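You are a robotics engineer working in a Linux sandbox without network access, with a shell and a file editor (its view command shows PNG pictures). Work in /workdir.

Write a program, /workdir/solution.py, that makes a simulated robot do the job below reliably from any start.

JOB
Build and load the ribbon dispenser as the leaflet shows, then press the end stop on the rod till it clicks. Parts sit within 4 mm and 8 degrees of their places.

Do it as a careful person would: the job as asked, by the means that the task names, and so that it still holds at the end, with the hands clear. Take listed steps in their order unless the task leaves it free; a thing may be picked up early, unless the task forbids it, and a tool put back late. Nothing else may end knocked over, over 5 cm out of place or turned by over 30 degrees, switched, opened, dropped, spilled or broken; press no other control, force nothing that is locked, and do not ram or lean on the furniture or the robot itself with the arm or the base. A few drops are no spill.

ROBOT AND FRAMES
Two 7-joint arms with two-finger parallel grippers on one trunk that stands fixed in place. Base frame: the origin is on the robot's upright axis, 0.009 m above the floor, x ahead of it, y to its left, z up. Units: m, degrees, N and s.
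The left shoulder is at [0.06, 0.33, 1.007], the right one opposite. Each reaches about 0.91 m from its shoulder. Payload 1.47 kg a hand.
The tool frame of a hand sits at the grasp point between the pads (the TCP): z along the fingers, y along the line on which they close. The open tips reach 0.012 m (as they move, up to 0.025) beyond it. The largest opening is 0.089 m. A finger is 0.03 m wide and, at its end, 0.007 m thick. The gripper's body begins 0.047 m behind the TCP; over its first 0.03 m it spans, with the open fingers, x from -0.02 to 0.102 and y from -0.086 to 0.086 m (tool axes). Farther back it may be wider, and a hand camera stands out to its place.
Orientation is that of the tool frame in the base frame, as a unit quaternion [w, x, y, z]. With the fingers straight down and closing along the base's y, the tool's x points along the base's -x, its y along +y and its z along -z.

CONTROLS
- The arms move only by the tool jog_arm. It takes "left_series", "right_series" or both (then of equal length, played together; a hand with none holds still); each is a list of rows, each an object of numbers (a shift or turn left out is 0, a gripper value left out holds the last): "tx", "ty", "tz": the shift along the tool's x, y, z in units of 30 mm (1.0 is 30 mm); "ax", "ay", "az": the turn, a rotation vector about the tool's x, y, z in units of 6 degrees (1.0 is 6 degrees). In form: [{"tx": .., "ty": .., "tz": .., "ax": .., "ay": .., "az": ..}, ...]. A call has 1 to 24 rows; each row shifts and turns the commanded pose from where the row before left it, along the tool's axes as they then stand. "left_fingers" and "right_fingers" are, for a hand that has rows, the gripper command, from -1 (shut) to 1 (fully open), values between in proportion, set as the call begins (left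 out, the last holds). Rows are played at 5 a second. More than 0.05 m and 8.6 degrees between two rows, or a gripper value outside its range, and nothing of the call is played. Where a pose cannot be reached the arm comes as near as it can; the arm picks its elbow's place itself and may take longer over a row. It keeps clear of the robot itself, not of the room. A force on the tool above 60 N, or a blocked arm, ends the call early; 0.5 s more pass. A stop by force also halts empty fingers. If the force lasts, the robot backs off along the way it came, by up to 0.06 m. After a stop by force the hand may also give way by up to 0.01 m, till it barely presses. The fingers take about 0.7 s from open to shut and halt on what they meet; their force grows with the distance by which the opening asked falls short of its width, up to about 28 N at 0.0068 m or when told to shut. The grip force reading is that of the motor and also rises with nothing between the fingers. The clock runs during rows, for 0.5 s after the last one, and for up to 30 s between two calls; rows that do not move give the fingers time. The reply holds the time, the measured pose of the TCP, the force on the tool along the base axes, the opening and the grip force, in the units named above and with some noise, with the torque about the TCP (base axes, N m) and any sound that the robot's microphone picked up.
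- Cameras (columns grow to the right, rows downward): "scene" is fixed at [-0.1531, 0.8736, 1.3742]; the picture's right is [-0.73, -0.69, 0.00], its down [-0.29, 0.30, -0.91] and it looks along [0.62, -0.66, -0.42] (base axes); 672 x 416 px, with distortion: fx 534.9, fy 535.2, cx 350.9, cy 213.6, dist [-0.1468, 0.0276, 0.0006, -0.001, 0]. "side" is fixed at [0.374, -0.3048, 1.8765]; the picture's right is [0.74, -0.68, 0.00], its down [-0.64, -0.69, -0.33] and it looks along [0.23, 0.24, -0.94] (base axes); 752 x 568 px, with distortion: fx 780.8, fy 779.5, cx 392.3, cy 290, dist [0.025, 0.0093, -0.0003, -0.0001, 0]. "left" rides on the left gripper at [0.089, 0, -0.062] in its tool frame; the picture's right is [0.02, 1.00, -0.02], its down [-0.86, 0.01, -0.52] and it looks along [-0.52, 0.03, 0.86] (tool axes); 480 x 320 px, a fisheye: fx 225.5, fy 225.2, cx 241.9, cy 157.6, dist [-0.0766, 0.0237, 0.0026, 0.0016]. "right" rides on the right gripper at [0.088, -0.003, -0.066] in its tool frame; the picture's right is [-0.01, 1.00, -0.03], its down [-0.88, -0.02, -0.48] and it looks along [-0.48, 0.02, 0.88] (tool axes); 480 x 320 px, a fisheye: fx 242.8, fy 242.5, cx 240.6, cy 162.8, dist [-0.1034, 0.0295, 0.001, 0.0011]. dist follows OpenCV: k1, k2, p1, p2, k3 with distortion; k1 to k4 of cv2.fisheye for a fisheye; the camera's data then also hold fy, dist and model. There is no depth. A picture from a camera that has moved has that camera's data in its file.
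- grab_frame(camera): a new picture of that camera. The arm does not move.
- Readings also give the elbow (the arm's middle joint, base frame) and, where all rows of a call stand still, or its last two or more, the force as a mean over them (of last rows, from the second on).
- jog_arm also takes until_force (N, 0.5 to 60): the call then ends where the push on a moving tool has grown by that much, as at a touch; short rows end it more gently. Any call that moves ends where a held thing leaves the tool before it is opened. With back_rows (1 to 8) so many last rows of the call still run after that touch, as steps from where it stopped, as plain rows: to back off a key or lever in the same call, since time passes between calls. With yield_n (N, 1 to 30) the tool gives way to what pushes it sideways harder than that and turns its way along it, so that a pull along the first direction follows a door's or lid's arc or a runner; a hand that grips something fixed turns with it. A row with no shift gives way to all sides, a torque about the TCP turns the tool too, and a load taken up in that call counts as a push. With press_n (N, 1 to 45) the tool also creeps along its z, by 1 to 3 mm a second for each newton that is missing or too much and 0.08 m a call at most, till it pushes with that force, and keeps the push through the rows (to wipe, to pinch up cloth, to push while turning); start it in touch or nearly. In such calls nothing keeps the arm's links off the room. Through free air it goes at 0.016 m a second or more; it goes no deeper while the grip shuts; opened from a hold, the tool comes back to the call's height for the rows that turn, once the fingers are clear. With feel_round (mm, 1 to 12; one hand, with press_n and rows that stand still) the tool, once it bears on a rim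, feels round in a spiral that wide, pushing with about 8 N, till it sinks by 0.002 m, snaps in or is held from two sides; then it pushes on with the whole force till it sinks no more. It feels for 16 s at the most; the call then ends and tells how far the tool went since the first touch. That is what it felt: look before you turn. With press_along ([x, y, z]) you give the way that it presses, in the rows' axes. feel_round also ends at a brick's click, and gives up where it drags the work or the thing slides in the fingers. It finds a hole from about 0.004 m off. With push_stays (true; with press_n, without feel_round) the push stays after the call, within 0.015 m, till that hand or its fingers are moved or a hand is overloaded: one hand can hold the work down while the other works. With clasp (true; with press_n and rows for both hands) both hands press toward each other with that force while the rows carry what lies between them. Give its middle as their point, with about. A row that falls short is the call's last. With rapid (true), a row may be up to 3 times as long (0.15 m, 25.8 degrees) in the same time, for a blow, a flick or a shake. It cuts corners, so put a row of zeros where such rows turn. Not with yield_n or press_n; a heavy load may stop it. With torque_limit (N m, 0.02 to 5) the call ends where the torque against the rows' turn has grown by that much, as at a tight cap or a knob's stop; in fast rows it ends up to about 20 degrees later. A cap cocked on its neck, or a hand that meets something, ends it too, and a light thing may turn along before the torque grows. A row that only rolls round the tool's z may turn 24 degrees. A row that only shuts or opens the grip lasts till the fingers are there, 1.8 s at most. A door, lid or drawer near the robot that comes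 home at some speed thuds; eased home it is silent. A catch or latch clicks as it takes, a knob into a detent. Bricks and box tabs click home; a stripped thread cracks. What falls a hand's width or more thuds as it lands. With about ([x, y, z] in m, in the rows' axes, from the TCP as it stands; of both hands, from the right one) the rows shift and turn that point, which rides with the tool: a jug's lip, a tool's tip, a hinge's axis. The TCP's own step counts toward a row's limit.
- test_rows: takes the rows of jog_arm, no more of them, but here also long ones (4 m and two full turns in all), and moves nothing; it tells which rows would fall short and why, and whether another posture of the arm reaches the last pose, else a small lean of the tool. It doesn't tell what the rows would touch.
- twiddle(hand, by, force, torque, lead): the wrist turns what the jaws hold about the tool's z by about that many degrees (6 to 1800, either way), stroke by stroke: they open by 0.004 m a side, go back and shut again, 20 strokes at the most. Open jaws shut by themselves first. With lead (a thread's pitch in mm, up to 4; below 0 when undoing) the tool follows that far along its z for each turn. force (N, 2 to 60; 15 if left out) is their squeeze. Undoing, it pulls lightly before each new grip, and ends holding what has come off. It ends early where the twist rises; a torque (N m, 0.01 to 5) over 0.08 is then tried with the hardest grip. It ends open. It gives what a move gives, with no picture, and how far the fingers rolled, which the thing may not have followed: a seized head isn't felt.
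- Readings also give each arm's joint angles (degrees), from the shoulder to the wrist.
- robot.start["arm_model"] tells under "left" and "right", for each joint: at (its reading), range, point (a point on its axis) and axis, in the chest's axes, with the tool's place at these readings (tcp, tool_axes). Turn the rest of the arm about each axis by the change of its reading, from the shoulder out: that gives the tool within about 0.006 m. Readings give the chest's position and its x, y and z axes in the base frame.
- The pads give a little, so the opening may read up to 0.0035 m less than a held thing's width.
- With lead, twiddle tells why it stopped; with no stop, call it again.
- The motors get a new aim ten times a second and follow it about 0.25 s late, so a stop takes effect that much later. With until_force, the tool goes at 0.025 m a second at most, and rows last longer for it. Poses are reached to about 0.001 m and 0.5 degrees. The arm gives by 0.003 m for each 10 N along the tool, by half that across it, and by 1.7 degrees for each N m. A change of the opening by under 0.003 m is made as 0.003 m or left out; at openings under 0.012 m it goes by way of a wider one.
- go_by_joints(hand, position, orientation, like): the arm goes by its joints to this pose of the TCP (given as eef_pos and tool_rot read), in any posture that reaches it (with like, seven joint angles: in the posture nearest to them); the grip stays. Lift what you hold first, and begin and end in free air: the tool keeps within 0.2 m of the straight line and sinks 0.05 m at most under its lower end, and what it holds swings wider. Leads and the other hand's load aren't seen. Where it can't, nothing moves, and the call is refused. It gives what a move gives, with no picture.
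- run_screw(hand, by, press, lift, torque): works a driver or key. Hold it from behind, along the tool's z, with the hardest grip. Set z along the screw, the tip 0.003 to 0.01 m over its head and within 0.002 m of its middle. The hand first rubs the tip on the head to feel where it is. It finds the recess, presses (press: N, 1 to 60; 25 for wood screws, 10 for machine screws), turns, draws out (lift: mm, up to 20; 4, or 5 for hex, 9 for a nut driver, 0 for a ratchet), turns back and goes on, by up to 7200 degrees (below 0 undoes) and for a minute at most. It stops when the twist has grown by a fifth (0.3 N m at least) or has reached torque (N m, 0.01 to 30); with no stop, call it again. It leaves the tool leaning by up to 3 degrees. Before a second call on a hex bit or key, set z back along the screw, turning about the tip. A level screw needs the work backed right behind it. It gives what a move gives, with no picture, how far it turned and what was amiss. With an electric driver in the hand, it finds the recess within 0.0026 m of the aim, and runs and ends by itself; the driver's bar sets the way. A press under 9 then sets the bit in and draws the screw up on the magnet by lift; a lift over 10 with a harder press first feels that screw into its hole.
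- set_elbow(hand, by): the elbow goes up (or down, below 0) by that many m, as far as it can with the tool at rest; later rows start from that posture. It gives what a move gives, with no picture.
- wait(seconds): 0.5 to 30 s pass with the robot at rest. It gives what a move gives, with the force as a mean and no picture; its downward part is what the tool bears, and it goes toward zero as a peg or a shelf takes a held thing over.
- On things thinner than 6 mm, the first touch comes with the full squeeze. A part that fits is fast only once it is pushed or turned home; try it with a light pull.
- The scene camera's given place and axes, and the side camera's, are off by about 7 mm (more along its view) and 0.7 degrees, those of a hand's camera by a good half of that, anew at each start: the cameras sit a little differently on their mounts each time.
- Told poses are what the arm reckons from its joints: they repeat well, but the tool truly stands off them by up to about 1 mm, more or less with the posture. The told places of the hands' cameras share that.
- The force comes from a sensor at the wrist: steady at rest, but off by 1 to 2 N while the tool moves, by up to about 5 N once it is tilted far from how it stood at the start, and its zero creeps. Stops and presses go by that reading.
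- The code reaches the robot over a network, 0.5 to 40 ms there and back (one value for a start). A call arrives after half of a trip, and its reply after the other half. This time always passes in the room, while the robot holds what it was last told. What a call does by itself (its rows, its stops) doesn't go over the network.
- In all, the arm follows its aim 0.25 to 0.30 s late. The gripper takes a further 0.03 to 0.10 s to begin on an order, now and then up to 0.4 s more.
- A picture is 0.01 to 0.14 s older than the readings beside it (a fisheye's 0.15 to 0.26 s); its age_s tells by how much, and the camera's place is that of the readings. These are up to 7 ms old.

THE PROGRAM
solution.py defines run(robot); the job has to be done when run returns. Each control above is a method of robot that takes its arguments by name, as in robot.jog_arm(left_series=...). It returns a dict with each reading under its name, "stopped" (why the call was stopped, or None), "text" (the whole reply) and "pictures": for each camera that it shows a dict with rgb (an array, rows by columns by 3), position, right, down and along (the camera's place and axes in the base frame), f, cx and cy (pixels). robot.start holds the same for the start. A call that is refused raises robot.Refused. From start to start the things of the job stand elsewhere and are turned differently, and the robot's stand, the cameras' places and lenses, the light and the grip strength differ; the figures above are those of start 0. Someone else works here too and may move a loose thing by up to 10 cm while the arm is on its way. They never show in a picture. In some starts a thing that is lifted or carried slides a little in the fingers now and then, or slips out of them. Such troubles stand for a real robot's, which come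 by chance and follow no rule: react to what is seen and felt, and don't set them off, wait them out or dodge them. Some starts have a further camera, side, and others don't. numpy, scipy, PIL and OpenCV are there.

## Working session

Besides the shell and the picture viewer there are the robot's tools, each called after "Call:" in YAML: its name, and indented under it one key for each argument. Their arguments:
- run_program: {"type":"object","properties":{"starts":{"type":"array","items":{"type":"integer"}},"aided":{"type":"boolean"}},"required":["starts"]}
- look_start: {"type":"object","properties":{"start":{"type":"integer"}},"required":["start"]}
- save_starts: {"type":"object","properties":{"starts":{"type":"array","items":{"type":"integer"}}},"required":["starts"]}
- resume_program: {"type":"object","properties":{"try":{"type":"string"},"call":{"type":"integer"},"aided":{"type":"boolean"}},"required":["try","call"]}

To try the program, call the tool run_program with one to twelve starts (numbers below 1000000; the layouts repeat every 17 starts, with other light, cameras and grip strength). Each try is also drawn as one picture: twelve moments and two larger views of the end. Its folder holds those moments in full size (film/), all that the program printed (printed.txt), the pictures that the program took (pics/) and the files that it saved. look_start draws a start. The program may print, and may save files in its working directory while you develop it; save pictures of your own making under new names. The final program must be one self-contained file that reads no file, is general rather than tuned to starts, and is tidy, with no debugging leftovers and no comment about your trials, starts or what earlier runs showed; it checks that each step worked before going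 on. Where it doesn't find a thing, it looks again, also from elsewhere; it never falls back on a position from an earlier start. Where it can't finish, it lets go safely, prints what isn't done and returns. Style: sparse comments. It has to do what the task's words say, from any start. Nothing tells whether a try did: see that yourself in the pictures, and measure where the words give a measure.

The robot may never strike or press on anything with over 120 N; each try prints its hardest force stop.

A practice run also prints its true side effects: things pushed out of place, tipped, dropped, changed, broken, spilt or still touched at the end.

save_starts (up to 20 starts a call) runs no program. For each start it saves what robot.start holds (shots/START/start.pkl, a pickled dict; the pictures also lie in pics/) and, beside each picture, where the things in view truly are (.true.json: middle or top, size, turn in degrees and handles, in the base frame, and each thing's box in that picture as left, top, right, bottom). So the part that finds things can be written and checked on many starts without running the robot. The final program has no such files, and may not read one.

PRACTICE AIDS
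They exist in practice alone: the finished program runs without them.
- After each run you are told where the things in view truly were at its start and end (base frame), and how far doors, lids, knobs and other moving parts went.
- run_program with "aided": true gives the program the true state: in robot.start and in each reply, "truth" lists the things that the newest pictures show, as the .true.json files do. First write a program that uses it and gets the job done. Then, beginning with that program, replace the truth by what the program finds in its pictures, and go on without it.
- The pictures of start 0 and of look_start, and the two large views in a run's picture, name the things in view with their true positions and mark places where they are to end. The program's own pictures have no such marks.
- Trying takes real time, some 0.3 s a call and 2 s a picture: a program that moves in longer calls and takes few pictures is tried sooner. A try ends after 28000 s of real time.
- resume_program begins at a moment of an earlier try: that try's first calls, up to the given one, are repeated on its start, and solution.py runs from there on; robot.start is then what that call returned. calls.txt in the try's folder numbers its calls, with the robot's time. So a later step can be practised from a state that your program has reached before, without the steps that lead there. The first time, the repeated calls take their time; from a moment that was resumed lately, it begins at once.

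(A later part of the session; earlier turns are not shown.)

Call:
run_program:
  starts: [102,103,104,105,106,107,108,109,110,111,112,113]

```text
start 102: the program ran to its end; ended at 1112 s after 729 calls; force stops 0; side effects: none; picture: runs/032_start102/film.png
truly, at the start (base frame, m): dispenser base middle [0.705, 0.038, 0.738], turned -153.0 degrees; green ribbon reel middle [0.593, 0.262, 0.741], turned 32.0 degrees; orange ribbon reel middle [0.652, 0.359, 0.741], turned 26.0 degrees; purple ribbon reel middle [0.565, 0.305, 0.74], turned -72.0 degrees; red ribbon reel middle [0.679, 0.316, 0.742], turned 83.0 degrees; blue ribbon reel middle [0.706, 0.273, 0.742], turned 88.0 degrees; yellow ribbon reel middle [0.62, 0.218, 0.74], turned -41.0 degrees; divider middle [0.771, -0.167, 0.735], turned 80.0 degrees; divider middle [0.758, -0.224, 0.735], turned 87.0 degrees; divider middle [0.761, -0.268, 0.735], turned 95.0 degrees; divider middle [0.748, -0.293, 0.735], turned 80.0 degrees; divider middle [0.731, -0.352, 0.735], turned 79.0 degrees; dispenser rod middle [0.682, -0.238, 0.73], turned -56.0 degrees; end stop middle [0.644, -0.166, 0.727], turned -10.0 degrees; reel tray middle [0.636, 0.289, 0.721], turned -58.0 degrees
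truly, at the end (base frame, m): dispenser base middle [0.622, 0.023, 0.738], turned -90.0 degrees; green ribbon reel middle [0.623, 0.097, 0.748], turned 0.0 degrees; orange ribbon reel middle [0.622, 0.067, 0.747], turned 180.0 degrees; purple ribbon reel middle [0.622, 0.037, 0.747], turned 0.0 degrees; red ribbon reel middle [0.622, 0.01, 0.747], turned 0.0 degrees; blue ribbon reel middle [0.622, -0.023, 0.747], turned 0.0 degrees; yellow ribbon reel middle [0.622, -0.052, 0.747], turned 0.0 degrees; divider middle [0.623, -0.037, 0.742], turned 90.0 degrees; divider middle [0.623, -0.007, 0.742], turned 90.0 degrees; divider middle [0.622, 0.023, 0.742], turned 90.0 degrees; divider middle [0.622, 0.053, 0.742], turned 90.0 degrees; divider middle [0.623, 0.082, 0.742], turned 90.0 degrees; dispenser rod middle [0.622, 0.017, 0.748], turned 180.0 degrees; end stop middle [0.622, 0.131, 0.748], turned 0.0 degrees; reel tray middle [0.636, 0.289, 0.721], turned -58.0 degrees; divider tray middle [0.696, -0.239, 0.72], turned -100.0 degrees

start 103: the program ran to its end; ended at 1003 s after 667 calls; force stops 0; side effects: none; picture: runs/032_start103/film.png
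truly, at the start (base frame, m): dispenser base middle [0.743, 0.033, 0.746], turned -39.0 degrees; yellow ribbon reel middle [0.64, 0.248, 0.75], turned 169.0 degrees; orange ribbon reel middle [0.761, 0.331, 0.749], turned -91.0 degrees; green ribbon reel middle [0.659, 0.35, 0.749], turned -168.0 degrees; purple ribbon reel middle [0.741, 0.229, 0.749], turned 170.0 degrees; red ribbon reel middle [0.751, 0.28, 0.75], turned 169.0 degrees; blue ribbon reel middle [0.649, 0.299, 0.75], turned 166.0 degrees; divider middle [0.734, -0.235, 0.744], turned 93.0 degrees; divider middle [0.746, -0.274, 0.744], turned 94.0 degrees; divider middle [0.74, -0.325, 0.744], turned 86.0 degrees; divider middle [0.764, -0.346, 0.744], turned 98.0 degrees; divider middle [0.771, -0.389, 0.744], turned 98.0 degrees; dispenser rod middle [0.684, -0.314, 0.739], turned -156.0 degrees; end stop middle [0.623, -0.256, 0.736], turned -172.0 degrees; note card middle [0.365, 0.892, 0.759], turned 5.0 degrees; powdered card middle [0.48, 0.887, 0.759], turned -4.0 degrees
truly, at the end (base frame, m): dispenser base middle [0.639, -0.01, 0.746], turned -90.0 degrees; yellow ribbon reel middle [0.639, 0.066, 0.757], turned 180.0 degrees; orange ribbon reel middle [0.639, 0.035, 0.756], turned 0.0 degrees; green ribbon reel middle [0.639, 0.006, 0.757], turned 0.0 degrees; purple ribbon reel middle [0.639, -0.025, 0.756], turned 0.0 degrees; red ribbon reel middle [0.639, -0.055, 0.756], turned 0.0 degrees; blue ribbon reel middle [0.638, -0.084, 0.756], turned 0.0 degrees; divider middle [0.639, -0.07, 0.75], turned 90.0 degrees; divider middle [0.639, -0.04, 0.75], turned 90.0 degrees; divider middle [0.639, 0.02, 0.75], turned 90.0 degrees; divider middle [0.639, 0.05, 0.75], turned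 90.0 degrees; divider middle [0.639, -0.01, 0.75], turned 90.0 degrees; dispenser rod middle [0.639, -0.016, 0.757], turned 180.0 degrees; end stop middle [0.639, 0.1, 0.757], turned 180.0 degrees; divider tray middle [0.698, -0.312, 0.729], turned -82.0 degrees; reel tray middle [0.7, 0.289, 0.729], turned -101.0 degrees

start 104: the program ran to its end; ended at 1066 s after 699 calls; force stops 0; side effects: none; picture: runs/032_start104/film.png
truly, at the start (base frame, m): dispenser base middle [0.744, 0.057, 0.744], turned -142.0 degrees; blue ribbon reel middle [0.741, 0.387, 0.748], turned -175.0 degrees; orange ribbon reel middle [0.632, 0.377, 0.748], turned -175.0 degrees; green ribbon reel middle [0.642, 0.268, 0.748], turned -170.0 degrees; yellow ribbon reel middle [0.746, 0.333, 0.747], turned -71.0 degrees; red ribbon reel middle [0.637, 0.323, 0.747], turned -77.0 degrees; purple ribbon reel middle [0.751, 0.278, 0.748], turned -175.0 degrees; divider middle [0.749, -0.077, 0.742], turned 88.0 degrees; divider middle [0.762, -0.164, 0.742], turned 89.0 degrees; divider middle [0.764, -0.191, 0.742], turned 91.0 degrees; divider middle [0.76, -0.214, 0.742], turned 96.0 degrees; divider middle [0.751, -0.267, 0.742], turned 91.0 degrees; dispenser rod middle [0.684, -0.192, 0.736], turned -163.0 degrees; end stop middle [0.628, -0.123, 0.733], turned -180.0 degrees; note card middle [0.336, 0.947, 0.755], turned 5.0 degrees; powdered card middle [0.451, 0.941, 0.755], turned -4.0 degrees
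truly, at the end (base frame, m): dispenser base middle [0.622, 0.06, 0.744], turned -90.0 degrees; blue ribbon reel middle [0.622, 0.142, 0.754], turned 180.0 degrees; orange ribbon reel middle [0.622, 0.11, 0.754], turned 180.0 degrees; green ribbon reel middle [0.622, 0.077, 0.755], turned 0.0 degrees; yellow ribbon reel middle [0.622, 0.044, 0.754], turned 180.0 degrees; red ribbon reel middle [0.621, 0.013, 0.754], turned 0.0 degrees; purple ribbon reel middle [0.621, -0.02, 0.754], turned 180.0 degrees; divider middle [0.622, -0.003, 0.749], turned 90.0 degrees; divider middle [0.622, 0.028, 0.749], turned 90.0 degrees; divider middle [0.622, 0.124, 0.749], turned 90.0 degrees; divider middle [0.622, 0.092, 0.749], turned 90.0 degrees; divider middle [0.622, 0.06, 0.749], turned 90.0 degrees; dispenser rod middle [0.621, 0.054, 0.755], turned 0.0 degrees; end stop middle [0.622, 0.176, 0.755], turned 180.0 degrees; reel tray middle [0.692, 0.328, 0.726], turned -85.0 degrees; divider tray middle [0.699, -0.192, 0.725], turned -89.0 degrees

start 105: the program ran to its end; ended at 1283 s after 919 calls; force stops 0; side effects: none; picture: runs/032_start105/film.png
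truly, at the start (base frame, m): dispenser base middle [0.661, 0.165, 0.749], turned -27.0 degrees; red ribbon reel middle [0.694, 0.415, 0.752], turned 84.0 degrees; orange ribbon reel middle [0.704, 0.313, 0.753], turned -175.0 degrees; green ribbon reel middle [0.699, 0.364, 0.753], turned 118.0 degrees; purple ribbon reel middle [0.597, 0.353, 0.754], turned -88.0 degrees; blue ribbon reel middle [0.592, 0.404, 0.753], turned -77.0 degrees; yellow ribbon reel middle [0.602, 0.302, 0.753], turned -175.0 degrees; divider middle [0.733, -0.127, 0.747], turned 85.0 degrees; divider middle [0.732, -0.173, 0.747], turned 85.0 degrees; divider middle [0.728, -0.215, 0.747], turned 83.0 degrees; divider middle [0.716, -0.248, 0.747], turned 75.0 degrees; divider middle [0.713, -0.298, 0.747], turned 97.0 degrees; dispenser rod middle [0.658, -0.224, 0.742], turned -16.0 degrees; end stop middle [0.611, -0.156, 0.739], turned 175.0 degrees; note card middle [0.27, 0.952, 0.762], turned 10.0 degrees; powdered card middle [0.385, 0.958, 0.762], turned 1.0 degrees
truly, at the end (base frame, m): dispenser base middle [0.656, 0.016, 0.749], turned -92.0 degrees; red ribbon reel middle [0.658, 0.092, 0.759], turned -2.0 degrees; orange ribbon reel middle [0.657, 0.062, 0.759], turned -2.0 degrees; green ribbon reel middle [0.657, 0.031, 0.759], turned -2.0 degrees; purple ribbon reel middle [0.656, -0.002, 0.759], turned -2.0 degrees; blue ribbon reel middle [0.655, -0.028, 0.759], turned -2.0 degrees; yellow ribbon reel middle [0.654, -0.059, 0.759], turned -2.0 degrees; divider middle [0.654, -0.044, 0.754], turned 88.0 degrees; divider middle [0.655, -0.014, 0.754], turned 88.0 degrees; divider middle [0.656, 0.016, 0.754], turned 88.0 degrees; divider middle [0.657, 0.046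, 0.754], turned 88.0 degrees; divider middle [0.658, 0.075, 0.754], turned 88.0 degrees; dispenser rod middle [0.655, 0.01, 0.76], turned -2.0 degrees; end stop middle [0.658, 0.124, 0.76], turned 178.0 degrees; reel tray middle [0.648, 0.358, 0.733], turned -84.0 degrees; divider tray middle [0.672, -0.225, 0.732], turned -94.0 degrees

start 106: the program ran to its end; ended at 1135 s after 756 calls; force stops 0; side effects: none; picture: runs/032_start106/film.png
truly, at the start (base frame, m): dispenser base middle [0.724, -0.052, 0.738], turned 57.0 degrees; blue ribbon reel middle [0.763, 0.134, 0.742], turned -10.0 degrees; orange ribbon reel middle [0.658, 0.142, 0.741], turned 41.0 degrees; purple ribbon reel middle [0.771, 0.239, 0.742], turned 46.0 degrees; yellow ribbon reel middle [0.666, 0.247, 0.742], turned 52.0 degrees; red ribbon reel middle [0.767, 0.187, 0.741], turned 51.0 degrees; green ribbon reel middle [0.662, 0.195, 0.742], turned -8.0 degrees; divider middle [0.698, -0.297, 0.736], turned 89.0 degrees; divider middle [0.675, -0.372, 0.736], turned 97.0 degrees; divider middle [0.696, -0.399, 0.736], turned 88.0 degrees; divider middle [0.698, -0.427, 0.736], turned 73.0 degrees; divider middle [0.697, -0.505, 0.736], turned 101.0 degrees; dispenser rod middle [0.619, -0.396, 0.73], turned 16.0 degrees; end stop middle [0.569, -0.326, 0.727], turned 178.0 degrees; reel tray middle [0.715, 0.191, 0.721], turned -94.0 degrees
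truly, at the end (base frame, m): dispenser base middle [0.598, -0.153, 0.738], turned -88.0 degrees; blue ribbon reel middle [0.596, -0.076, 0.748], turned -178.0 degrees; orange ribbon reel middle [0.597, -0.107, 0.748], turned 2.0 degrees; purple ribbon reel middle [0.598, -0.138, 0.748], turned 2.0 degrees; yellow ribbon reel middle [0.599, -0.17, 0.748], turned 2.0 degrees; red ribbon reel middle [0.599, -0.198, 0.748], turned 2.0 degrees; green ribbon reel middle [0.6, -0.231, 0.748], turned 2.0 degrees; divider middle [0.601, -0.214, 0.742], turned 92.0 degrees; divider middle [0.6, -0.184, 0.742], turned 92.0 degrees; divider middle [0.599, -0.153, 0.742], turned 92.0 degrees; divider middle [0.598, -0.122, 0.742], turned 92.0 degrees; divider middle [0.597, -0.091, 0.742], turned 92.0 degrees; dispenser rod middle [0.598, -0.159, 0.748], turned -178.0 degrees; end stop middle [0.594, -0.041, 0.748], turned 2.0 degrees; divider tray middle [0.633, -0.396, 0.72], turned -92.0 degrees; reel tray middle [0.715, 0.191, 0.721], turned -94.0 degrees

start 107: the program ran to its end; ended at 1117 s after 779 calls; force stops 0; side effects: none; picture: runs/032_start107/film.png
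truly, at the start (base frame, m): dispenser base middle [0.683, 0.142, 0.755], turned -16.0 degrees; yellow ribbon reel middle [0.681, 0.347, 0.759], turned -106.0 degrees; orange ribbon reel middle [0.768, 0.266, 0.759], turned -111.0 degrees; green ribbon reel middle [0.783, 0.317, 0.758], turned 56.0 degrees; purple ribbon reel middle [0.666, 0.296, 0.758], turned 72.0 degrees; red ribbon reel middle [0.697, 0.398, 0.759], turned 22.0 degrees; blue ribbon reel middle [0.799, 0.368, 0.759], turned -133.0 degrees; divider middle [0.711, -0.192, 0.753], turned 67.0 degrees; divider middle [0.68, -0.252, 0.753], turned 64.0 degrees; divider middle [0.676, -0.274, 0.753], turned 67.0 degrees; divider middle [0.649, -0.328, 0.753], turned 76.0 degrees; divider middle [0.62, -0.372, 0.753], turned 79.0 degrees; dispenser rod middle [0.605, -0.244, 0.748], turned -82.0 degrees; end stop middle [0.582, -0.161, 0.745], turned 157.0 degrees; divider tray middle [0.618, -0.25, 0.737], turned -113.0 degrees
truly, at the end (base frame, m): dispenser base middle [0.615, 0.051, 0.755], turned -87.0 degrees; yellow ribbon reel middle [0.611, 0.127, 0.766], turned -177.0 degrees; orange ribbon reel middle [0.612, 0.097, 0.766], turned -177.0 degrees; green ribbon reel middle [0.614, 0.065, 0.766], turned -177.0 degrees; purple ribbon reel middle [0.615, 0.035, 0.766], turned 3.0 degrees; red ribbon reel middle [0.617, 0.006, 0.766], turned 1.0 degrees; blue ribbon reel middle [0.619, -0.026, 0.766], turned -177.0 degrees; divider middle [0.618, -0.01, 0.76], turned 93.0 degrees; divider middle [0.613, 0.082, 0.76], turned 94.0 degrees; divider middle [0.611, 0.113, 0.76], turned 93.0 degrees; divider middle [0.616, 0.021, 0.76], turned 93.0 degrees; divider middle [0.615, 0.051,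 0.76], turned 93.0 degrees; dispenser rod middle [0.614, 0.046, 0.766], turned -177.0 degrees; end stop middle [0.608, 0.165, 0.766], turned -177.0 degrees; divider tray middle [0.619, -0.249, 0.737], turned -112.0 degrees; reel tray middle [0.732, 0.332, 0.738], turned -107.0 degrees

start 108: the program ran to its end; ended at 941 s after 655 calls; force stops 0; side effects: none; picture: runs/032_start108/film.png
truly, at the start (base frame, m): dispenser base middle [0.729, 0.123, 0.741], turned 110.0 degrees; red ribbon reel middle [0.711, 0.452, 0.745], turned 92.0 degrees; orange ribbon reel middle [0.728, 0.309, 0.744], turned -124.0 degrees; yellow ribbon reel middle [0.759, 0.349, 0.745], turned 141.0 degrees; green ribbon reel middle [0.679, 0.412, 0.745], turned 146.0 degrees; purple ribbon reel middle [0.791, 0.389, 0.744], turned -143.0 degrees; blue ribbon reel middle [0.648, 0.372, 0.745], turned 85.0 degrees; divider middle [0.677, -0.128, 0.739], turned 97.0 degrees; divider middle [0.675, -0.151, 0.739], turned 89.0 degrees; divider middle [0.689, -0.226, 0.739], turned 93.0 degrees; divider middle [0.691, -0.255, 0.739], turned 97.0 degrees; divider middle [0.695, -0.316, 0.739], turned 84.0 degrees; dispenser rod middle [0.606, -0.225, 0.73], turned 92.0 degrees; end stop middle [0.555, -0.163, 0.731], turned -173.0 degrees
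truly, at the end (base frame, m): dispenser base middle [0.624, 0.027, 0.741], turned -91.0 degrees; red ribbon reel middle [0.625, 0.103, 0.751], turned 179.0 degrees; orange ribbon reel middle [0.624, 0.072, 0.752], turned 179.0 degrees; yellow ribbon reel middle [0.624, 0.043, 0.751], turned 179.0 degrees; green ribbon reel middle [0.623, 0.014, 0.751], turned -1.0 degrees; purple ribbon reel middle [0.623, -0.02, 0.752], turned 179.0 degrees; blue ribbon reel middle [0.623, -0.046, 0.751], turned -1.0 degrees; divider middle [0.624, 0.057, 0.746], turned 89.0 degrees; divider middle [0.624, 0.086, 0.746], turned 89.0 degrees; divider middle [0.623, -0.032, 0.746], turned 89.0 degrees; divider middle [0.624, -0.002, 0.746], turned 89.0 degrees; divider middle [0.623, 0.027, 0.746], turned 89.0 degrees; dispenser rod middle [0.623, 0.021, 0.752], turned 179.0 degrees; end stop middle [0.624, 0.135, 0.752], turned -1.0 degrees; reel tray middle [0.719, 0.381, 0.725], turned -128.0 degrees; divider tray middle [0.628, -0.219, 0.724], turned -83.0 degrees

start 109: the program ran to its end; ended at 1080 s after 706 calls; force stops 0; side effects: none; picture: runs/032_start109/film.png
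truly, at the start (base frame, m): dispenser base middle [0.705, 0.093, 0.741], turned 9.0 degrees; blue ribbon reel middle [0.571, 0.263, 0.745], turned 11.0 degrees; orange ribbon reel middle [0.653, 0.394, 0.744], turned -175.0 degrees; purple ribbon reel middle [0.563, 0.367, 0.745], turned 4.0 degrees; yellow ribbon reel middle [0.567, 0.315, 0.744], turned 111.0 degrees; red ribbon reel middle [0.675, 0.271, 0.745], turned -49.0 degrees; green ribbon reel middle [0.671, 0.323, 0.745], turned 12.0 degrees; divider middle [0.715, -0.103, 0.738], turned 115.0 degrees; divider middle [0.741, -0.143, 0.738], turned 114.0 degrees; divider middle [0.744, -0.19, 0.738], turned 121.0 degrees; divider middle [0.76, -0.221, 0.738], turned 109.0 degrees; divider middle [0.801, -0.294, 0.738], turned 105.0 degrees; dispenser rod middle [0.696, -0.229, 0.733], turned -36.0 degrees; end stop middle [0.62, -0.192, 0.73], turned -155.0 degrees; powdered card middle [0.295, 0.889, 0.753], turned 3.0 degrees; note card middle [0.18, 0.881, 0.753], turned 12.0 degrees
truly, at the end (base frame, m): dispenser base middle [0.624, 0.037, 0.741], turned -89.0 degrees; blue ribbon reel middle [0.622, 0.114, 0.751], turned 1.0 degrees; orange ribbon reel middle [0.623, 0.085, 0.751], turned 1.0 degrees; purple ribbon reel middle [0.624, 0.052, 0.751], turned -179.0 degrees; yellow ribbon reel middle [0.624, 0.022, 0.751], turned 1.0 degrees; red ribbon reel middle [0.625, -0.009, 0.751], turned -179.0 degrees; green ribbon reel middle [0.626, -0.039, 0.751], turned 1.0 degrees; divider middle [0.626, -0.024, 0.745], turned 91.0 degrees; divider middle [0.625, 0.007, 0.745], turned 91.0 degrees; divider middle [0.625, 0.037, 0.745], turned 91.0 degrees; divider middle [0.624, 0.068, 0.745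], turned 91.0 degrees; divider middle [0.623, 0.098, 0.745], turned 91.0 degrees; dispenser rod middle [0.623, 0.032, 0.751], turned -179.0 degrees; end stop middle [0.621, 0.148, 0.751], turned -179.0 degrees; reel tray middle [0.619, 0.319, 0.724], turned -85.0 degrees; divider tray middle [0.709, -0.223, 0.723], turned -64.0 degrees

start 110: the program ran to its end; ended at 943 s after 651 calls; force stops 0; side effects: none; picture: runs/032_start110/film.png
truly, at the start (base frame, m): dispenser base middle [0.672, -0.05, 0.742], turned 88.0 degrees; blue ribbon reel middle [0.634, 0.224, 0.745], turned 0.0 degrees; orange ribbon reel middle [0.736, 0.219, 0.745], turned -61.0 degrees; green ribbon reel middle [0.632, 0.173, 0.744], turned 76.0 degrees; yellow ribbon reel middle [0.733, 0.168, 0.746], turned -45.0 degrees; red ribbon reel middle [0.637, 0.275, 0.744], turned -74.0 degrees; purple ribbon reel middle [0.738, 0.27, 0.745], turned 1.0 degrees; divider middle [0.688, -0.264, 0.739], turned 85.0 degrees; divider middle [0.705, -0.292, 0.739], turned 85.0 degrees; divider middle [0.701, -0.347, 0.739], turned 85.0 degrees; divider middle [0.68, -0.391, 0.739], turned 71.0 degrees; divider middle [0.693, -0.419, 0.739], turned 85.0 degrees; dispenser rod middle [0.627, -0.328, 0.734], turned -65.0 degrees; end stop middle [0.582, -0.259, 0.731], turned 175.0 degrees; divider tray middle [0.641, -0.329, 0.724], turned -95.0 degrees; powdered card middle [0.555, 0.873, 0.755], turned -12.0 degrees
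truly, at the end (base frame, m): dispenser base middle [0.624, -0.092, 0.742], turned -90.0 degrees; blue ribbon reel middle [0.624, -0.017, 0.752], turned 0.0 degrees; orange ribbon reel middle [0.624, -0.049, 0.751], turned 0.0 degrees; green ribbon reel middle [0.624, -0.077, 0.751], turned 0.0 degrees; yellow ribbon reel middle [0.624, -0.107, 0.751], turned -180.0 degrees; red ribbon reel middle [0.624, -0.137, 0.752], turned 0.0 degrees; purple ribbon reel middle [0.624, -0.166, 0.751], turned 0.0 degrees; divider middle [0.625, -0.152, 0.746], turned 90.0 degrees; divider middle [0.624, -0.121, 0.746], turned 90.0 degrees; divider middle [0.624, -0.092, 0.746], turned 90.0 degrees; divider middle [0.624, -0.062, 0.746], turned 90.0 degrees; divider middle [0.623, -0.033, 0.746], turned 90.0 degrees; dispenser rod middle [0.623, -0.098, 0.752], turned -180.0 degrees; end stop middle [0.623, 0.016, 0.752], turned -180.0 degrees; divider tray middle [0.641, -0.33, 0.724], turned -97.0 degrees; reel tray middle [0.685, 0.221, 0.725], turned -93.0 degrees

start 111: the program ran to its end; ended at 1118 s after 723 calls; force stops 0; side effects: none; picture: runs/032_start111/film.png
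truly, at the start (base frame, m): dispenser base middle [0.72, -0.142, 0.752], turned 143.0 degrees; red ribbon reel middle [0.768, 0.133, 0.756], turned 156.0 degrees; orange ribbon reel middle [0.791, 0.032, 0.755], turned -144.0 degrees; yellow ribbon reel middle [0.664, 0.122, 0.755], turned -40.0 degrees; green ribbon reel middle [0.69, 0.009, 0.756], turned 12.0 degrees; purple ribbon reel middle [0.679, 0.06, 0.756], turned 12.0 degrees; blue ribbon reel middle [0.78, 0.083, 0.756], turned 13.0 degrees; divider middle [0.695, -0.453, 0.75], turned 56.0 degrees; divider middle [0.674, -0.513, 0.75], turned 56.0 degrees; divider middle [0.65, -0.549, 0.75], turned 56.0 degrees; divider middle [0.63, -0.573, 0.75], turned 55.0 degrees; divider middle [0.606, -0.599, 0.75], turned 61.0 degrees; dispenser rod middle [0.587, -0.508, 0.745], turned 162.0 degrees; end stop middle [0.58, -0.425, 0.742], turned 148.0 degrees; divider tray middle [0.599, -0.515, 0.735], turned -124.0 degrees; note card middle [0.592, 0.752, 0.765], turned -9.0 degrees
truly, at the end (base frame, m): dispenser base middle [0.623, -0.173, 0.752], turned -90.0 degrees; red ribbon reel middle [0.623, -0.095, 0.762], turned -180.0 degrees; orange ribbon reel middle [0.623, -0.128, 0.762], turned -180.0 degrees; yellow ribbon reel middle [0.623, -0.158, 0.763], turned 0.0 degrees; green ribbon reel middle [0.623, -0.188, 0.762], turned -180.0 degrees; purple ribbon reel middle [0.623, -0.218, 0.762], turned -180.0 degrees; blue ribbon reel middle [0.623, -0.248, 0.762], turned -180.0 degrees; divider middle [0.624, -0.233, 0.757], turned 90.0 degrees; divider middle [0.624, -0.203, 0.757], turned 90.0 degrees; divider middle [0.624, -0.172, 0.757], turned 90.0 degrees; divider middle [0.623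, -0.142, 0.757], turned 90.0 degrees; divider middle [0.623, -0.112, 0.757], turned 90.0 degrees; dispenser rod middle [0.623, -0.179, 0.763], turned 0.0 degrees; end stop middle [0.623, -0.063, 0.763], turned -180.0 degrees; divider tray middle [0.599, -0.515, 0.735], turned -124.0 degrees; note card middle [0.592, 0.752, 0.765], turned -9.0 degrees

start 112: the program ran to its end; ended at 1095 s after 753 calls; force stops 0; side effects: none; picture: runs/032_start112/film.png
truly, at the start (base frame, m): dispenser base middle [0.657, 0.296, 0.745], turned -174.0 degrees; yellow ribbon reel middle [0.527, 0.536, 0.749], turned 176.0 degrees; orange ribbon reel middle [0.621, 0.466, 0.749], turned 170.0 degrees; green ribbon reel middle [0.517, 0.461, 0.748], turned -12.0 degrees; purple ribbon reel middle [0.64, 0.569, 0.748], turned 146.0 degrees; red ribbon reel middle [0.63, 0.517, 0.749], turned 170.0 degrees; blue ribbon reel middle [0.536, 0.588, 0.749], turned 169.0 degrees; divider middle [0.725, 0.097, 0.742], turned 104.0 degrees; divider middle [0.751, 0.041, 0.742], turned 91.0 degrees; divider middle [0.76, 0.017, 0.742], turned 89.0 degrees; divider middle [0.758, -0.028, 0.742], turned 99.0 degrees; divider middle [0.743, -0.109, 0.742], turned 76.0 degrees; dispenser rod middle [0.676, -0.005, 0.737], turned -59.0 degrees; end stop middle [0.622, 0.06, 0.734], turned -178.0 degrees; reel tray middle [0.579, 0.527, 0.728], turned -100.0 degrees
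truly, at the end (base frame, m): dispenser base middle [0.615, 0.257, 0.745], turned -102.0 degrees; yellow ribbon reel middle [0.632, 0.333, 0.755], turned 168.0 degrees; orange ribbon reel middle [0.626, 0.303, 0.755], turned 168.0 degrees; green ribbon reel middle [0.619, 0.272, 0.755], turned -12.0 degrees; purple ribbon reel middle [0.612, 0.242, 0.755], turned -12.0 degrees; red ribbon reel middle [0.606, 0.213, 0.755], turned -12.0 degrees; blue ribbon reel middle [0.599, 0.183, 0.755], turned -12.0 degrees; divider middle [0.603, 0.197, 0.749], turned 78.0 degrees; divider middle [0.628, 0.317, 0.749], turned 78.0 degrees; divider middle [0.615, 0.257, 0.749], turned 78.0 degrees; divider middle [0.609, 0.227, 0.749], turned 78.0 degrees; divider middle [0.622, 0.287, 0.749], turned 78.0 degrees; dispenser rod middle [0.614, 0.25, 0.755], turned -13.0 degrees; end stop middle [0.639, 0.364, 0.755], turned 167.0 degrees; reel tray middle [0.579, 0.527, 0.728], turned -100.0 degrees

start 113: the program ran to its end; ended at 977 s after 673 calls; force stops 0; side effects: none; picture: runs/032_start113/film.png
truly, at the start (base frame, m): dispenser base middle [0.713, -0.028, 0.748], turned -5.0 degrees; green ribbon reel middle [0.777, 0.24, 0.752], turned 41.0 degrees; orange ribbon reel middle [0.657, 0.231, 0.752], turned -93.0 degrees; blue ribbon reel middle [0.756, 0.19, 0.752], turned -93.0 degrees; purple ribbon reel middle [0.736, 0.14, 0.751], turned -117.0 degrees; red ribbon reel middle [0.636, 0.181, 0.752], turned 87.0 degrees; yellow ribbon reel middle [0.677, 0.281, 0.752], turned 44.0 degrees; divider middle [0.723, -0.225, 0.746], turned 69.0 degrees; divider middle [0.697, -0.282, 0.746], turned 65.0 degrees; divider middle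 [0.678, -0.342, 0.746], turned 68.0 degrees; divider middle [0.659, -0.363, 0.746], turned 65.0 degrees; divider middle [0.612, -0.413, 0.746], turned 52.0 degrees; dispenser rod middle [0.607, -0.289, 0.74], turned -86.0 degrees; end stop middle [0.588, -0.204, 0.737], turned 153.0 degrees; note card middle [0.466, 0.887, 0.76], turned -5.0 degrees; powdered card middle [0.579, 0.863, 0.76], turned -14.0 degrees
truly, at the end (base frame, m): dispenser base middle [0.599, -0.025, 0.748], turned -90.0 degrees; green ribbon reel middle [0.599, 0.054, 0.759], turned 180.0 degrees; orange ribbon reel middle [0.599, 0.023, 0.759], turned 180.0 degrees; blue ribbon reel middle [0.599, -0.008, 0.758], turned 180.0 degrees; purple ribbon reel middle [0.599, -0.041, 0.759], turned 180.0 degrees; red ribbon reel middle [0.599, -0.072, 0.758], turned 0.0 degrees; yellow ribbon reel middle [0.599, -0.104, 0.758], turned 0.0 degrees; divider middle [0.6, -0.088, 0.752], turned 90.0 degrees; divider middle [0.599, -0.056, 0.752], turned 90.0 degrees; divider middle [0.6, -0.025, 0.752], turned 90.0 degrees; divider middle [0.599, 0.006, 0.752], turned 90.0 degrees; divider middle [0.6, 0.038, 0.752], turned 90.0 degrees; dispenser rod middle [0.598, -0.031, 0.759], turned 180.0 degrees; end stop middle [0.599, 0.089, 0.759], turned 180.0 degrees; divider tray middle [0.622, -0.299, 0.73], turned -115.0 degrees; reel tray middle [0.706, 0.211, 0.73], turned -112.0 degrees
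```

```bash
cd /workdir; ls; ls runs | tail -15; ls runs/032_start105; wc -l solution.py; cmp solution.py /tmp/final_v2.py && echo same; for d in runs/032_start*; do echo $d $(wc -l < $d/calls.txt) $(wc -c < $d/printed.txt); done; head -30 runs/032_start105/calls.txt
```

```text
__pycache__
dev
pics
runs
shots
solution.py
src
start0
v
031_start95
031_start96
031_start97
032_start102
032_start103
032_start104
032_start105
032_start106
032_start107
032_start108
032_start109
032_start110
032_start111
032_start112
032_start113
calls.txt
film
film.png
pics
printed.txt
solution.py
2143 solution.py
same
runs/032_start102 727 0
runs/032_start103 664 0
runs/032_start104 697 0
runs/032_start105 917 0
runs/032_start106 753 0
runs/032_start107 777 0
runs/032_start108 653 0
runs/032_start109 704 0
runs/032_start110 649 0
runs/032_start111 721 0
runs/032_start112 750 0
runs/032_start113 671 0
1 3.9 s go_by_joints
2 7.9 s go_by_joints
3 10.8 s go_by_joints
4 11.9 s wait
5 11.9 s grab_frame
6 13.4 s go_by_joints
7 14.5 s wait
8 14.5 s grab_frame
9 17.4 s jog_arm
10 18.5 s wait
11 18.5 s grab_frame
12 21.4 s go_by_joints
13 22.5 s wait
14 22.5 s grab_frame
15 25.8 s go_by_joints
16 26.9 s wait
17 26.9 s grab_frame
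18 29.3 s go_by_joints
19 32.2 s go_by_joints
20 33.3 s wait
21 33.3 s grab_frame
22 34.8 s go_by_joints
23 35.9 s wait
24 35.9 s grab_frame
25 38.8 s jog_arm
26 39.9 s wait
27 39.9 s grab_frame
28 42.8 s go_by_joints
29 43.9 s wait
30 44.0 s grab_frame
```

View /workdir/runs/032_start105/film.png

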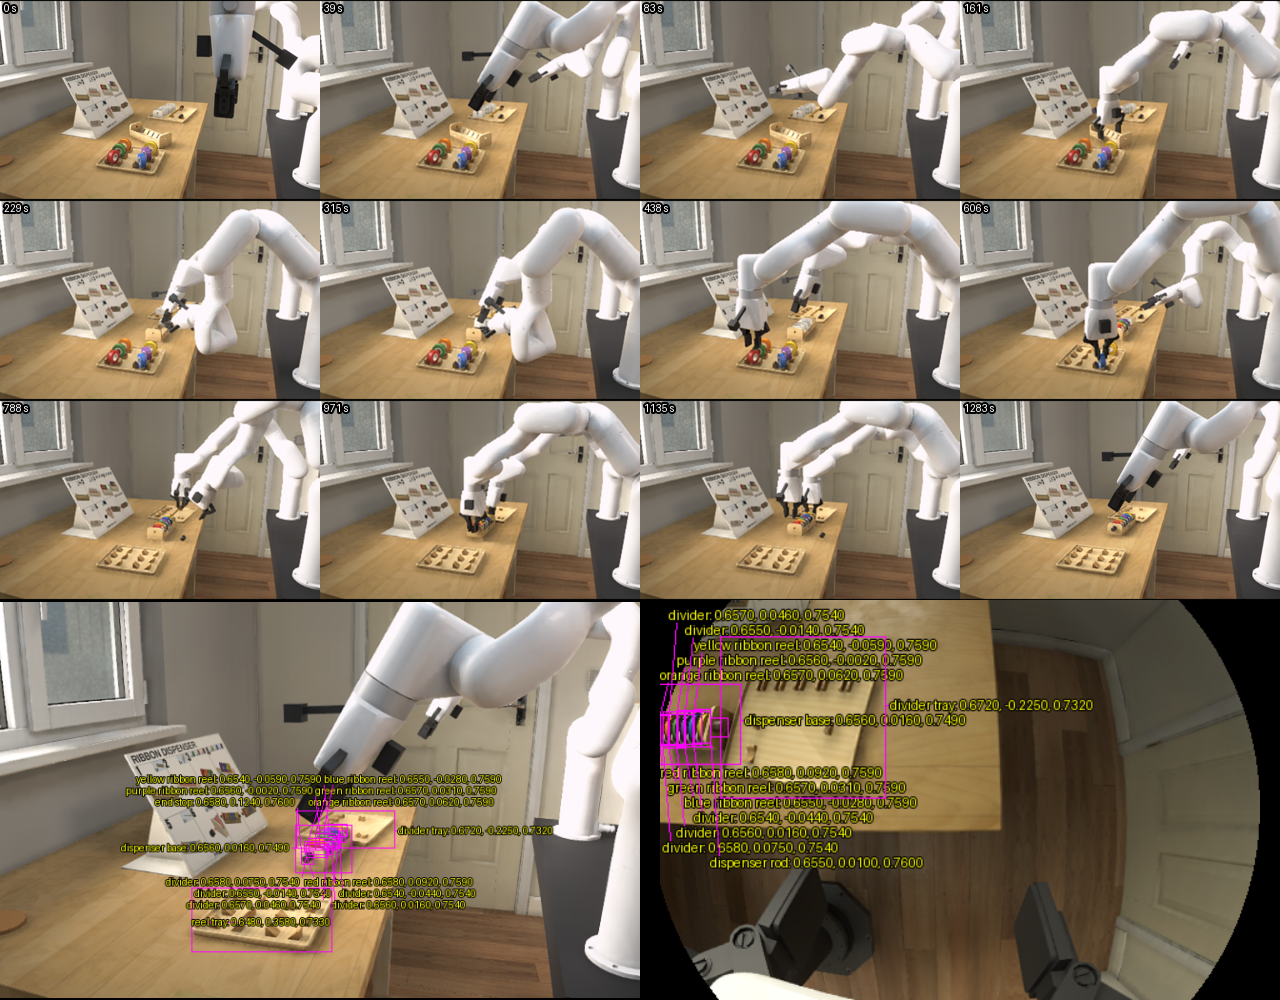

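```bash
cd /workdir; cat runs/032_start*/calls.txt | cut -d' ' -f4- | sort | uniq -c | sort -rn | head -20; ls runs/032_start105/pics | wc -l; ls runs/032_start105/pics | head -6; cat runs/032_start105/pics/$(ls runs/032_start105/pics | grep json | sed -n 10p); ls src; grep -n "^def \|^class \|    def " solution.py | sed -n 1,200p
```

```text
   5587 jog_arm
   1137 wait
   1132 grab_frame
    827 go_by_joints
238
000_left.json
000_left.png
000_right.json
000_right.png
000_scene.json
000_scene.png
{"position": [0.5817, -0.1249, 1.0606], "right": [0.7527, -0.6551, 0.0669], "down": [-0.5872, -0.7136, -0.382], "along": [0.2979, 0.2483, -0.9217], "f": 219.6, "cx": 235.6, "cy": 165.3, "fy": 219.4, "dist": [-0.0497, 0.0303, 0.0018, 0.0009], "model": "fisheye", "age_s": 0.167}10_geom.py
20_shapes.py
30_camera.py
35_calib.py
40_fit.py
45_find.py
50_scene.py
55_read.py
60_arm.py
70_plan.py
80_hands.py
90_job.py
20:class Trouble(Exception):
29:def frame(origin=(0, 0, 0), axes=np.eye(3)):
35:def shift(x=0.0, y=0.0, z=0.0):
39:def turn(axis, angle):
47:def motion(six):
51:def six_of(pose):
55:def apply(pose, points):
59:def unit(vectors):
63:def wrap(angle, period=360):
67:def heading(vector):
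71:def grid(*ranges):
75:def spots(x, y, z):
79:def span(reach, step):
98:def oblong(y0, y1, z0, z1):
102:def arc(radius, y=0.0, z=0.0, start=0, end=345):
107:def arch(half, foot, top, radius):
112:class Shape:
115:    def __init__(self, step, bore=0.0):
119:    def line(self, a, b, first, second, smooth=False):
127:    def mark(self, outline, x, facing):
132:    def prism(self, outline, x0, x1, caps=True, sides=True):
149:    def reach(self):
153:    def skin(self):
157:    def flesh(self):
163:    def blocks(self, points, eye):
170:    def distance(self, points):
175:def base_shape():
192:def reel_shape():
202:def rod_shape():
208:def tray_shape(x, y):
216:def reel_tray_shape():
223:def parts_tray_shape():
234:def gripper_shape(opening):
243:def fingertips_shape():
255:def tip_reach(opening):
270:class Body:
271:    def __init__(self, shape=None, pose=np.eye(4), scale=1.0, name=''):
276:    def centre(self):
280:    def axis(self):
284:    def has_fallen(self):
287:    def at(self, pose):
290:    def outer(self, points):
293:    def inner(self, points):
296:    def blocks(self, points, eye):
303:    def distance(self, points):
312:def sample(image, pixels, mode=cv2.INTER_LINEAR):
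316:def blur(image, sigma):
320:def step_up(value, width):
324:def edge_field(image, faint):
336:class Camera(Body):
341:class Shot:
342:    def __init__(self, picture, camera, grippers):
360:    def pose(self):
363:    def project(self, points):
370:    def linearise(self, points):
374:    def rays(self, pixels):
381:    def sees(self, points, bodies=()):
388:    def tones(self, pixels):
393:    def tint(self, name, pixels):
406:    def outline(self, body, others):
418:def tie_points(shots):
438:def intersect(shots, pairs, rays):
449:def sight_fingers(shots):
458:def calibrate(shots, cameras):
465:    def misses(offsets, keep):
482:def image_normals(tangents, slopes):
486:def nearest_edges(shot, pixels, normals, reach):
500:def adjust(freedom, shots, others=(), reaches=(2, 2, 1.5, 1, 1, 1)):
537:def patches(body):
545:def patches_in_view(body, shot, others):
553:def tint_of(body, shots, others):
559:def scatter(body, spread, shots, others, count=500):
566:    def moved(shot, points):
587:def best_views(point, shots, count=6):
592:def fit(body, spread, shots, others=()):
604:def best_of(bodies):
608:def tumble(body, shots, others, is_possible):
625:class Layers:
629:    def __init__(self, shots, around=None, least=0.3):
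640:    def cells(self, points):
643:    def cover(self, shot, height):
652:    def edge_map(self, shot, height):
662:    def spectrum(self, name, height):
672:    def candidates(self, body, yaws, count):
715:class Scene:
718:    def __init__(self, cloud, shots):
733:    def bodies(self):
737:    def fitted(self):
740:    def hiding(self, shape):
744:    def gaps(self, points, *without):
750:    def clearance(self, points, moving):
753:    def with_load(self, body):
756:    def update(self, body, pose):
761:    def seat(self, along, base_pose=None):
765:    def named(self, name):
768:    def offset(self, part, along):
771:    def is_seated(self, part, along):
776:    def is_threaded(self, part):
781:    def match(self, body, spread, shots, others):
783:        def is_deep():
798:    def largest(self, layers, shape, spread, scales):
807:    def find_leaflet(self, cloud):
820:    def find_room(self, layers):
838:    def learn_colours(self, shots):
850:    def is_on_table(self, body):
855:    def search(self, name, layers, lost=()):
890:def distinct(matches, others):
899:def leaflet_frame(points, table):
910:def name_hues(hues):
915:def mean_hue(hues, weights):
919:def read_order(page, shots):
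948:def contrast(body, shots, facing, dark, light, others):
962:def label_contrast(base, face, shots, others):
967:def hole_contrast(stop, face, shots, others):
981:def hand(yaw, tilt=0.0, roll=0.0):
986:def turns(axis, angles):
990:class Link:
993:    def __init__(self, robot):
998:    def call(self, control, **arguments):
1007:    def off_page(self, points):
1014:    def follow(self, paths, opening=None, **options):
1031:class Arm:
1032:    def __init__(self, link, name, side):
1039:    def read(self, key):
1043:    def pose(self):
1047:    def opening(self):
1050:    def split(self, pose):
1057:    def solve(self, pose):
1085:    def strain(self, *poses):
1094:    def balls(self, pose):
1099:    def gap(self, pose, other_pose):
1103:    def path(self, start, goal, step=40.0, pivot=(0, 0, 0)):
1112:    def halted_at(self, start, goal):
1117:    def is_at(self, pose, within=3.0):
1121:    def move(self, goal, step=40.0, pivot=(0, 0, 0), rest=0, **options):
1124:    def settle(self, goal):
1131:    def swing(self, goal):
1142:    def raised(self, pose, height):
1148:    def fingers(self, opening, rest=3):
1152:    def snap(self):
1157:    def viewpoint(self, target, bearing, slant, distance, floor, other_poses=()):
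1196:def grip_at(cost, tip, attitude, width, margin):
1201:def fitting_grips(part):
1230:def moving_grips(part):
1247:def is_handy(pose, roll):
1251:def way_out(pose):
1256:def cheapest(options, price, limit):
1268:class Planner:
1269:    def __init__(self, link, scene):
1272:    def price(self, arm, pose, part, *openings):
1281:    def best_pick(self, arm, part, grip, limit):
1294:    def best_goal(self, arm, part, grip, pick, goals, limit):
1295:        def price(goal):
1305:    def plan(self, part, goals, grips, arms=None, limit=LIMIT):
1319:    def fitting(self, part, seat, arms):
1324:    def work_strain(self, base_pose):
1326:        def strain(arm, along, attitudes):
1335:    def base_places(self):
1348:    def free_spots(self, part):
1365:    def stages(self, part, spot):
1380:    def relay(self, part, seat, arms, limit=LIMIT):
1382:        def onward(pose):
1397:    def next_move(self, part, seat, arms):
1413:class Hands:
1416:    def __init__(self, link):
1419:    def travel(self, arm, goal, opening=OPEN):
1436:    def confirm(self, arm, goal):
1445:    def go_home(self, arm):
1451:    def make_room(self, arm, poses, gap=15):
1455:    def look(self, arm, target, bearing, slant, distance, later=()):
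1466:    def nearest_arm(self, point):
1469:    def look_round(self, point, distance, arm=None):
1475:    def look_over(self):
1490:    def track(self, body, shots, enough=GOOD):
1504:    def find_again(self, body):
1525:    def review(self, body, shots, around):
1540:    def take(self, part, make_plan):
1586:    def follow_part(part, planned):
1592:    def check_grip(self, arm, stopped=None):
1599:    def carry(self, arm, goal, above):
1622:    def guide(self, arm, pose, step=10.0, **options):
1628:    def release(self, arm, margin=8.0):
1635:    def set_down(self, arm, goal):
1644:    def check(self, arm, part):
1653:    def watch(self, arm, target, views, later=()):
1682:    def is_free(self, arm):
1689:    def let_go(self):
1722:class Job(Hands):
1723:    def __init__(self, robot):
1728:    def reels(self):
1731:    def survey(self):
1745:    def map_scene(self, shots):
1749:    def look_at_leaflet(self, arm, *views):
1753:    def read_leaflet(self, shots):
1762:    def count_parts(self, trays, everywhere):
1771:    def find_way_round(self, body, faces, distance, measure, threshold):
1773:        def outward(face):
1790:    def place_base(self):
1794:        def good_places():
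1802:        def make_plan():
```

```bash
cd /workdir; cat dev/build.sh; ls dev
```

```text
cd /workdir
if [ "$1" = final ]; then cat src/*.py | grep -v '#D$' > solution.py; else cat src/*.py dev/rec.py $1 > solution.py; fi
python -m py_compile solution.py && wc -l solution.py
across.py
all.py
ba0.py
base0.py
build.sh
cam0.py
corr14.npy
dims.py
ed.py
fin.py
kin.py
lab.py
lg.sh
meas.py
mont.py
p1.py
p2.py
p3.py
p4.py
rec.py
resume.py
sheet.py
show.py
slot.py
sum.sh
tab.py
te.py
two.sh
unused.py
```

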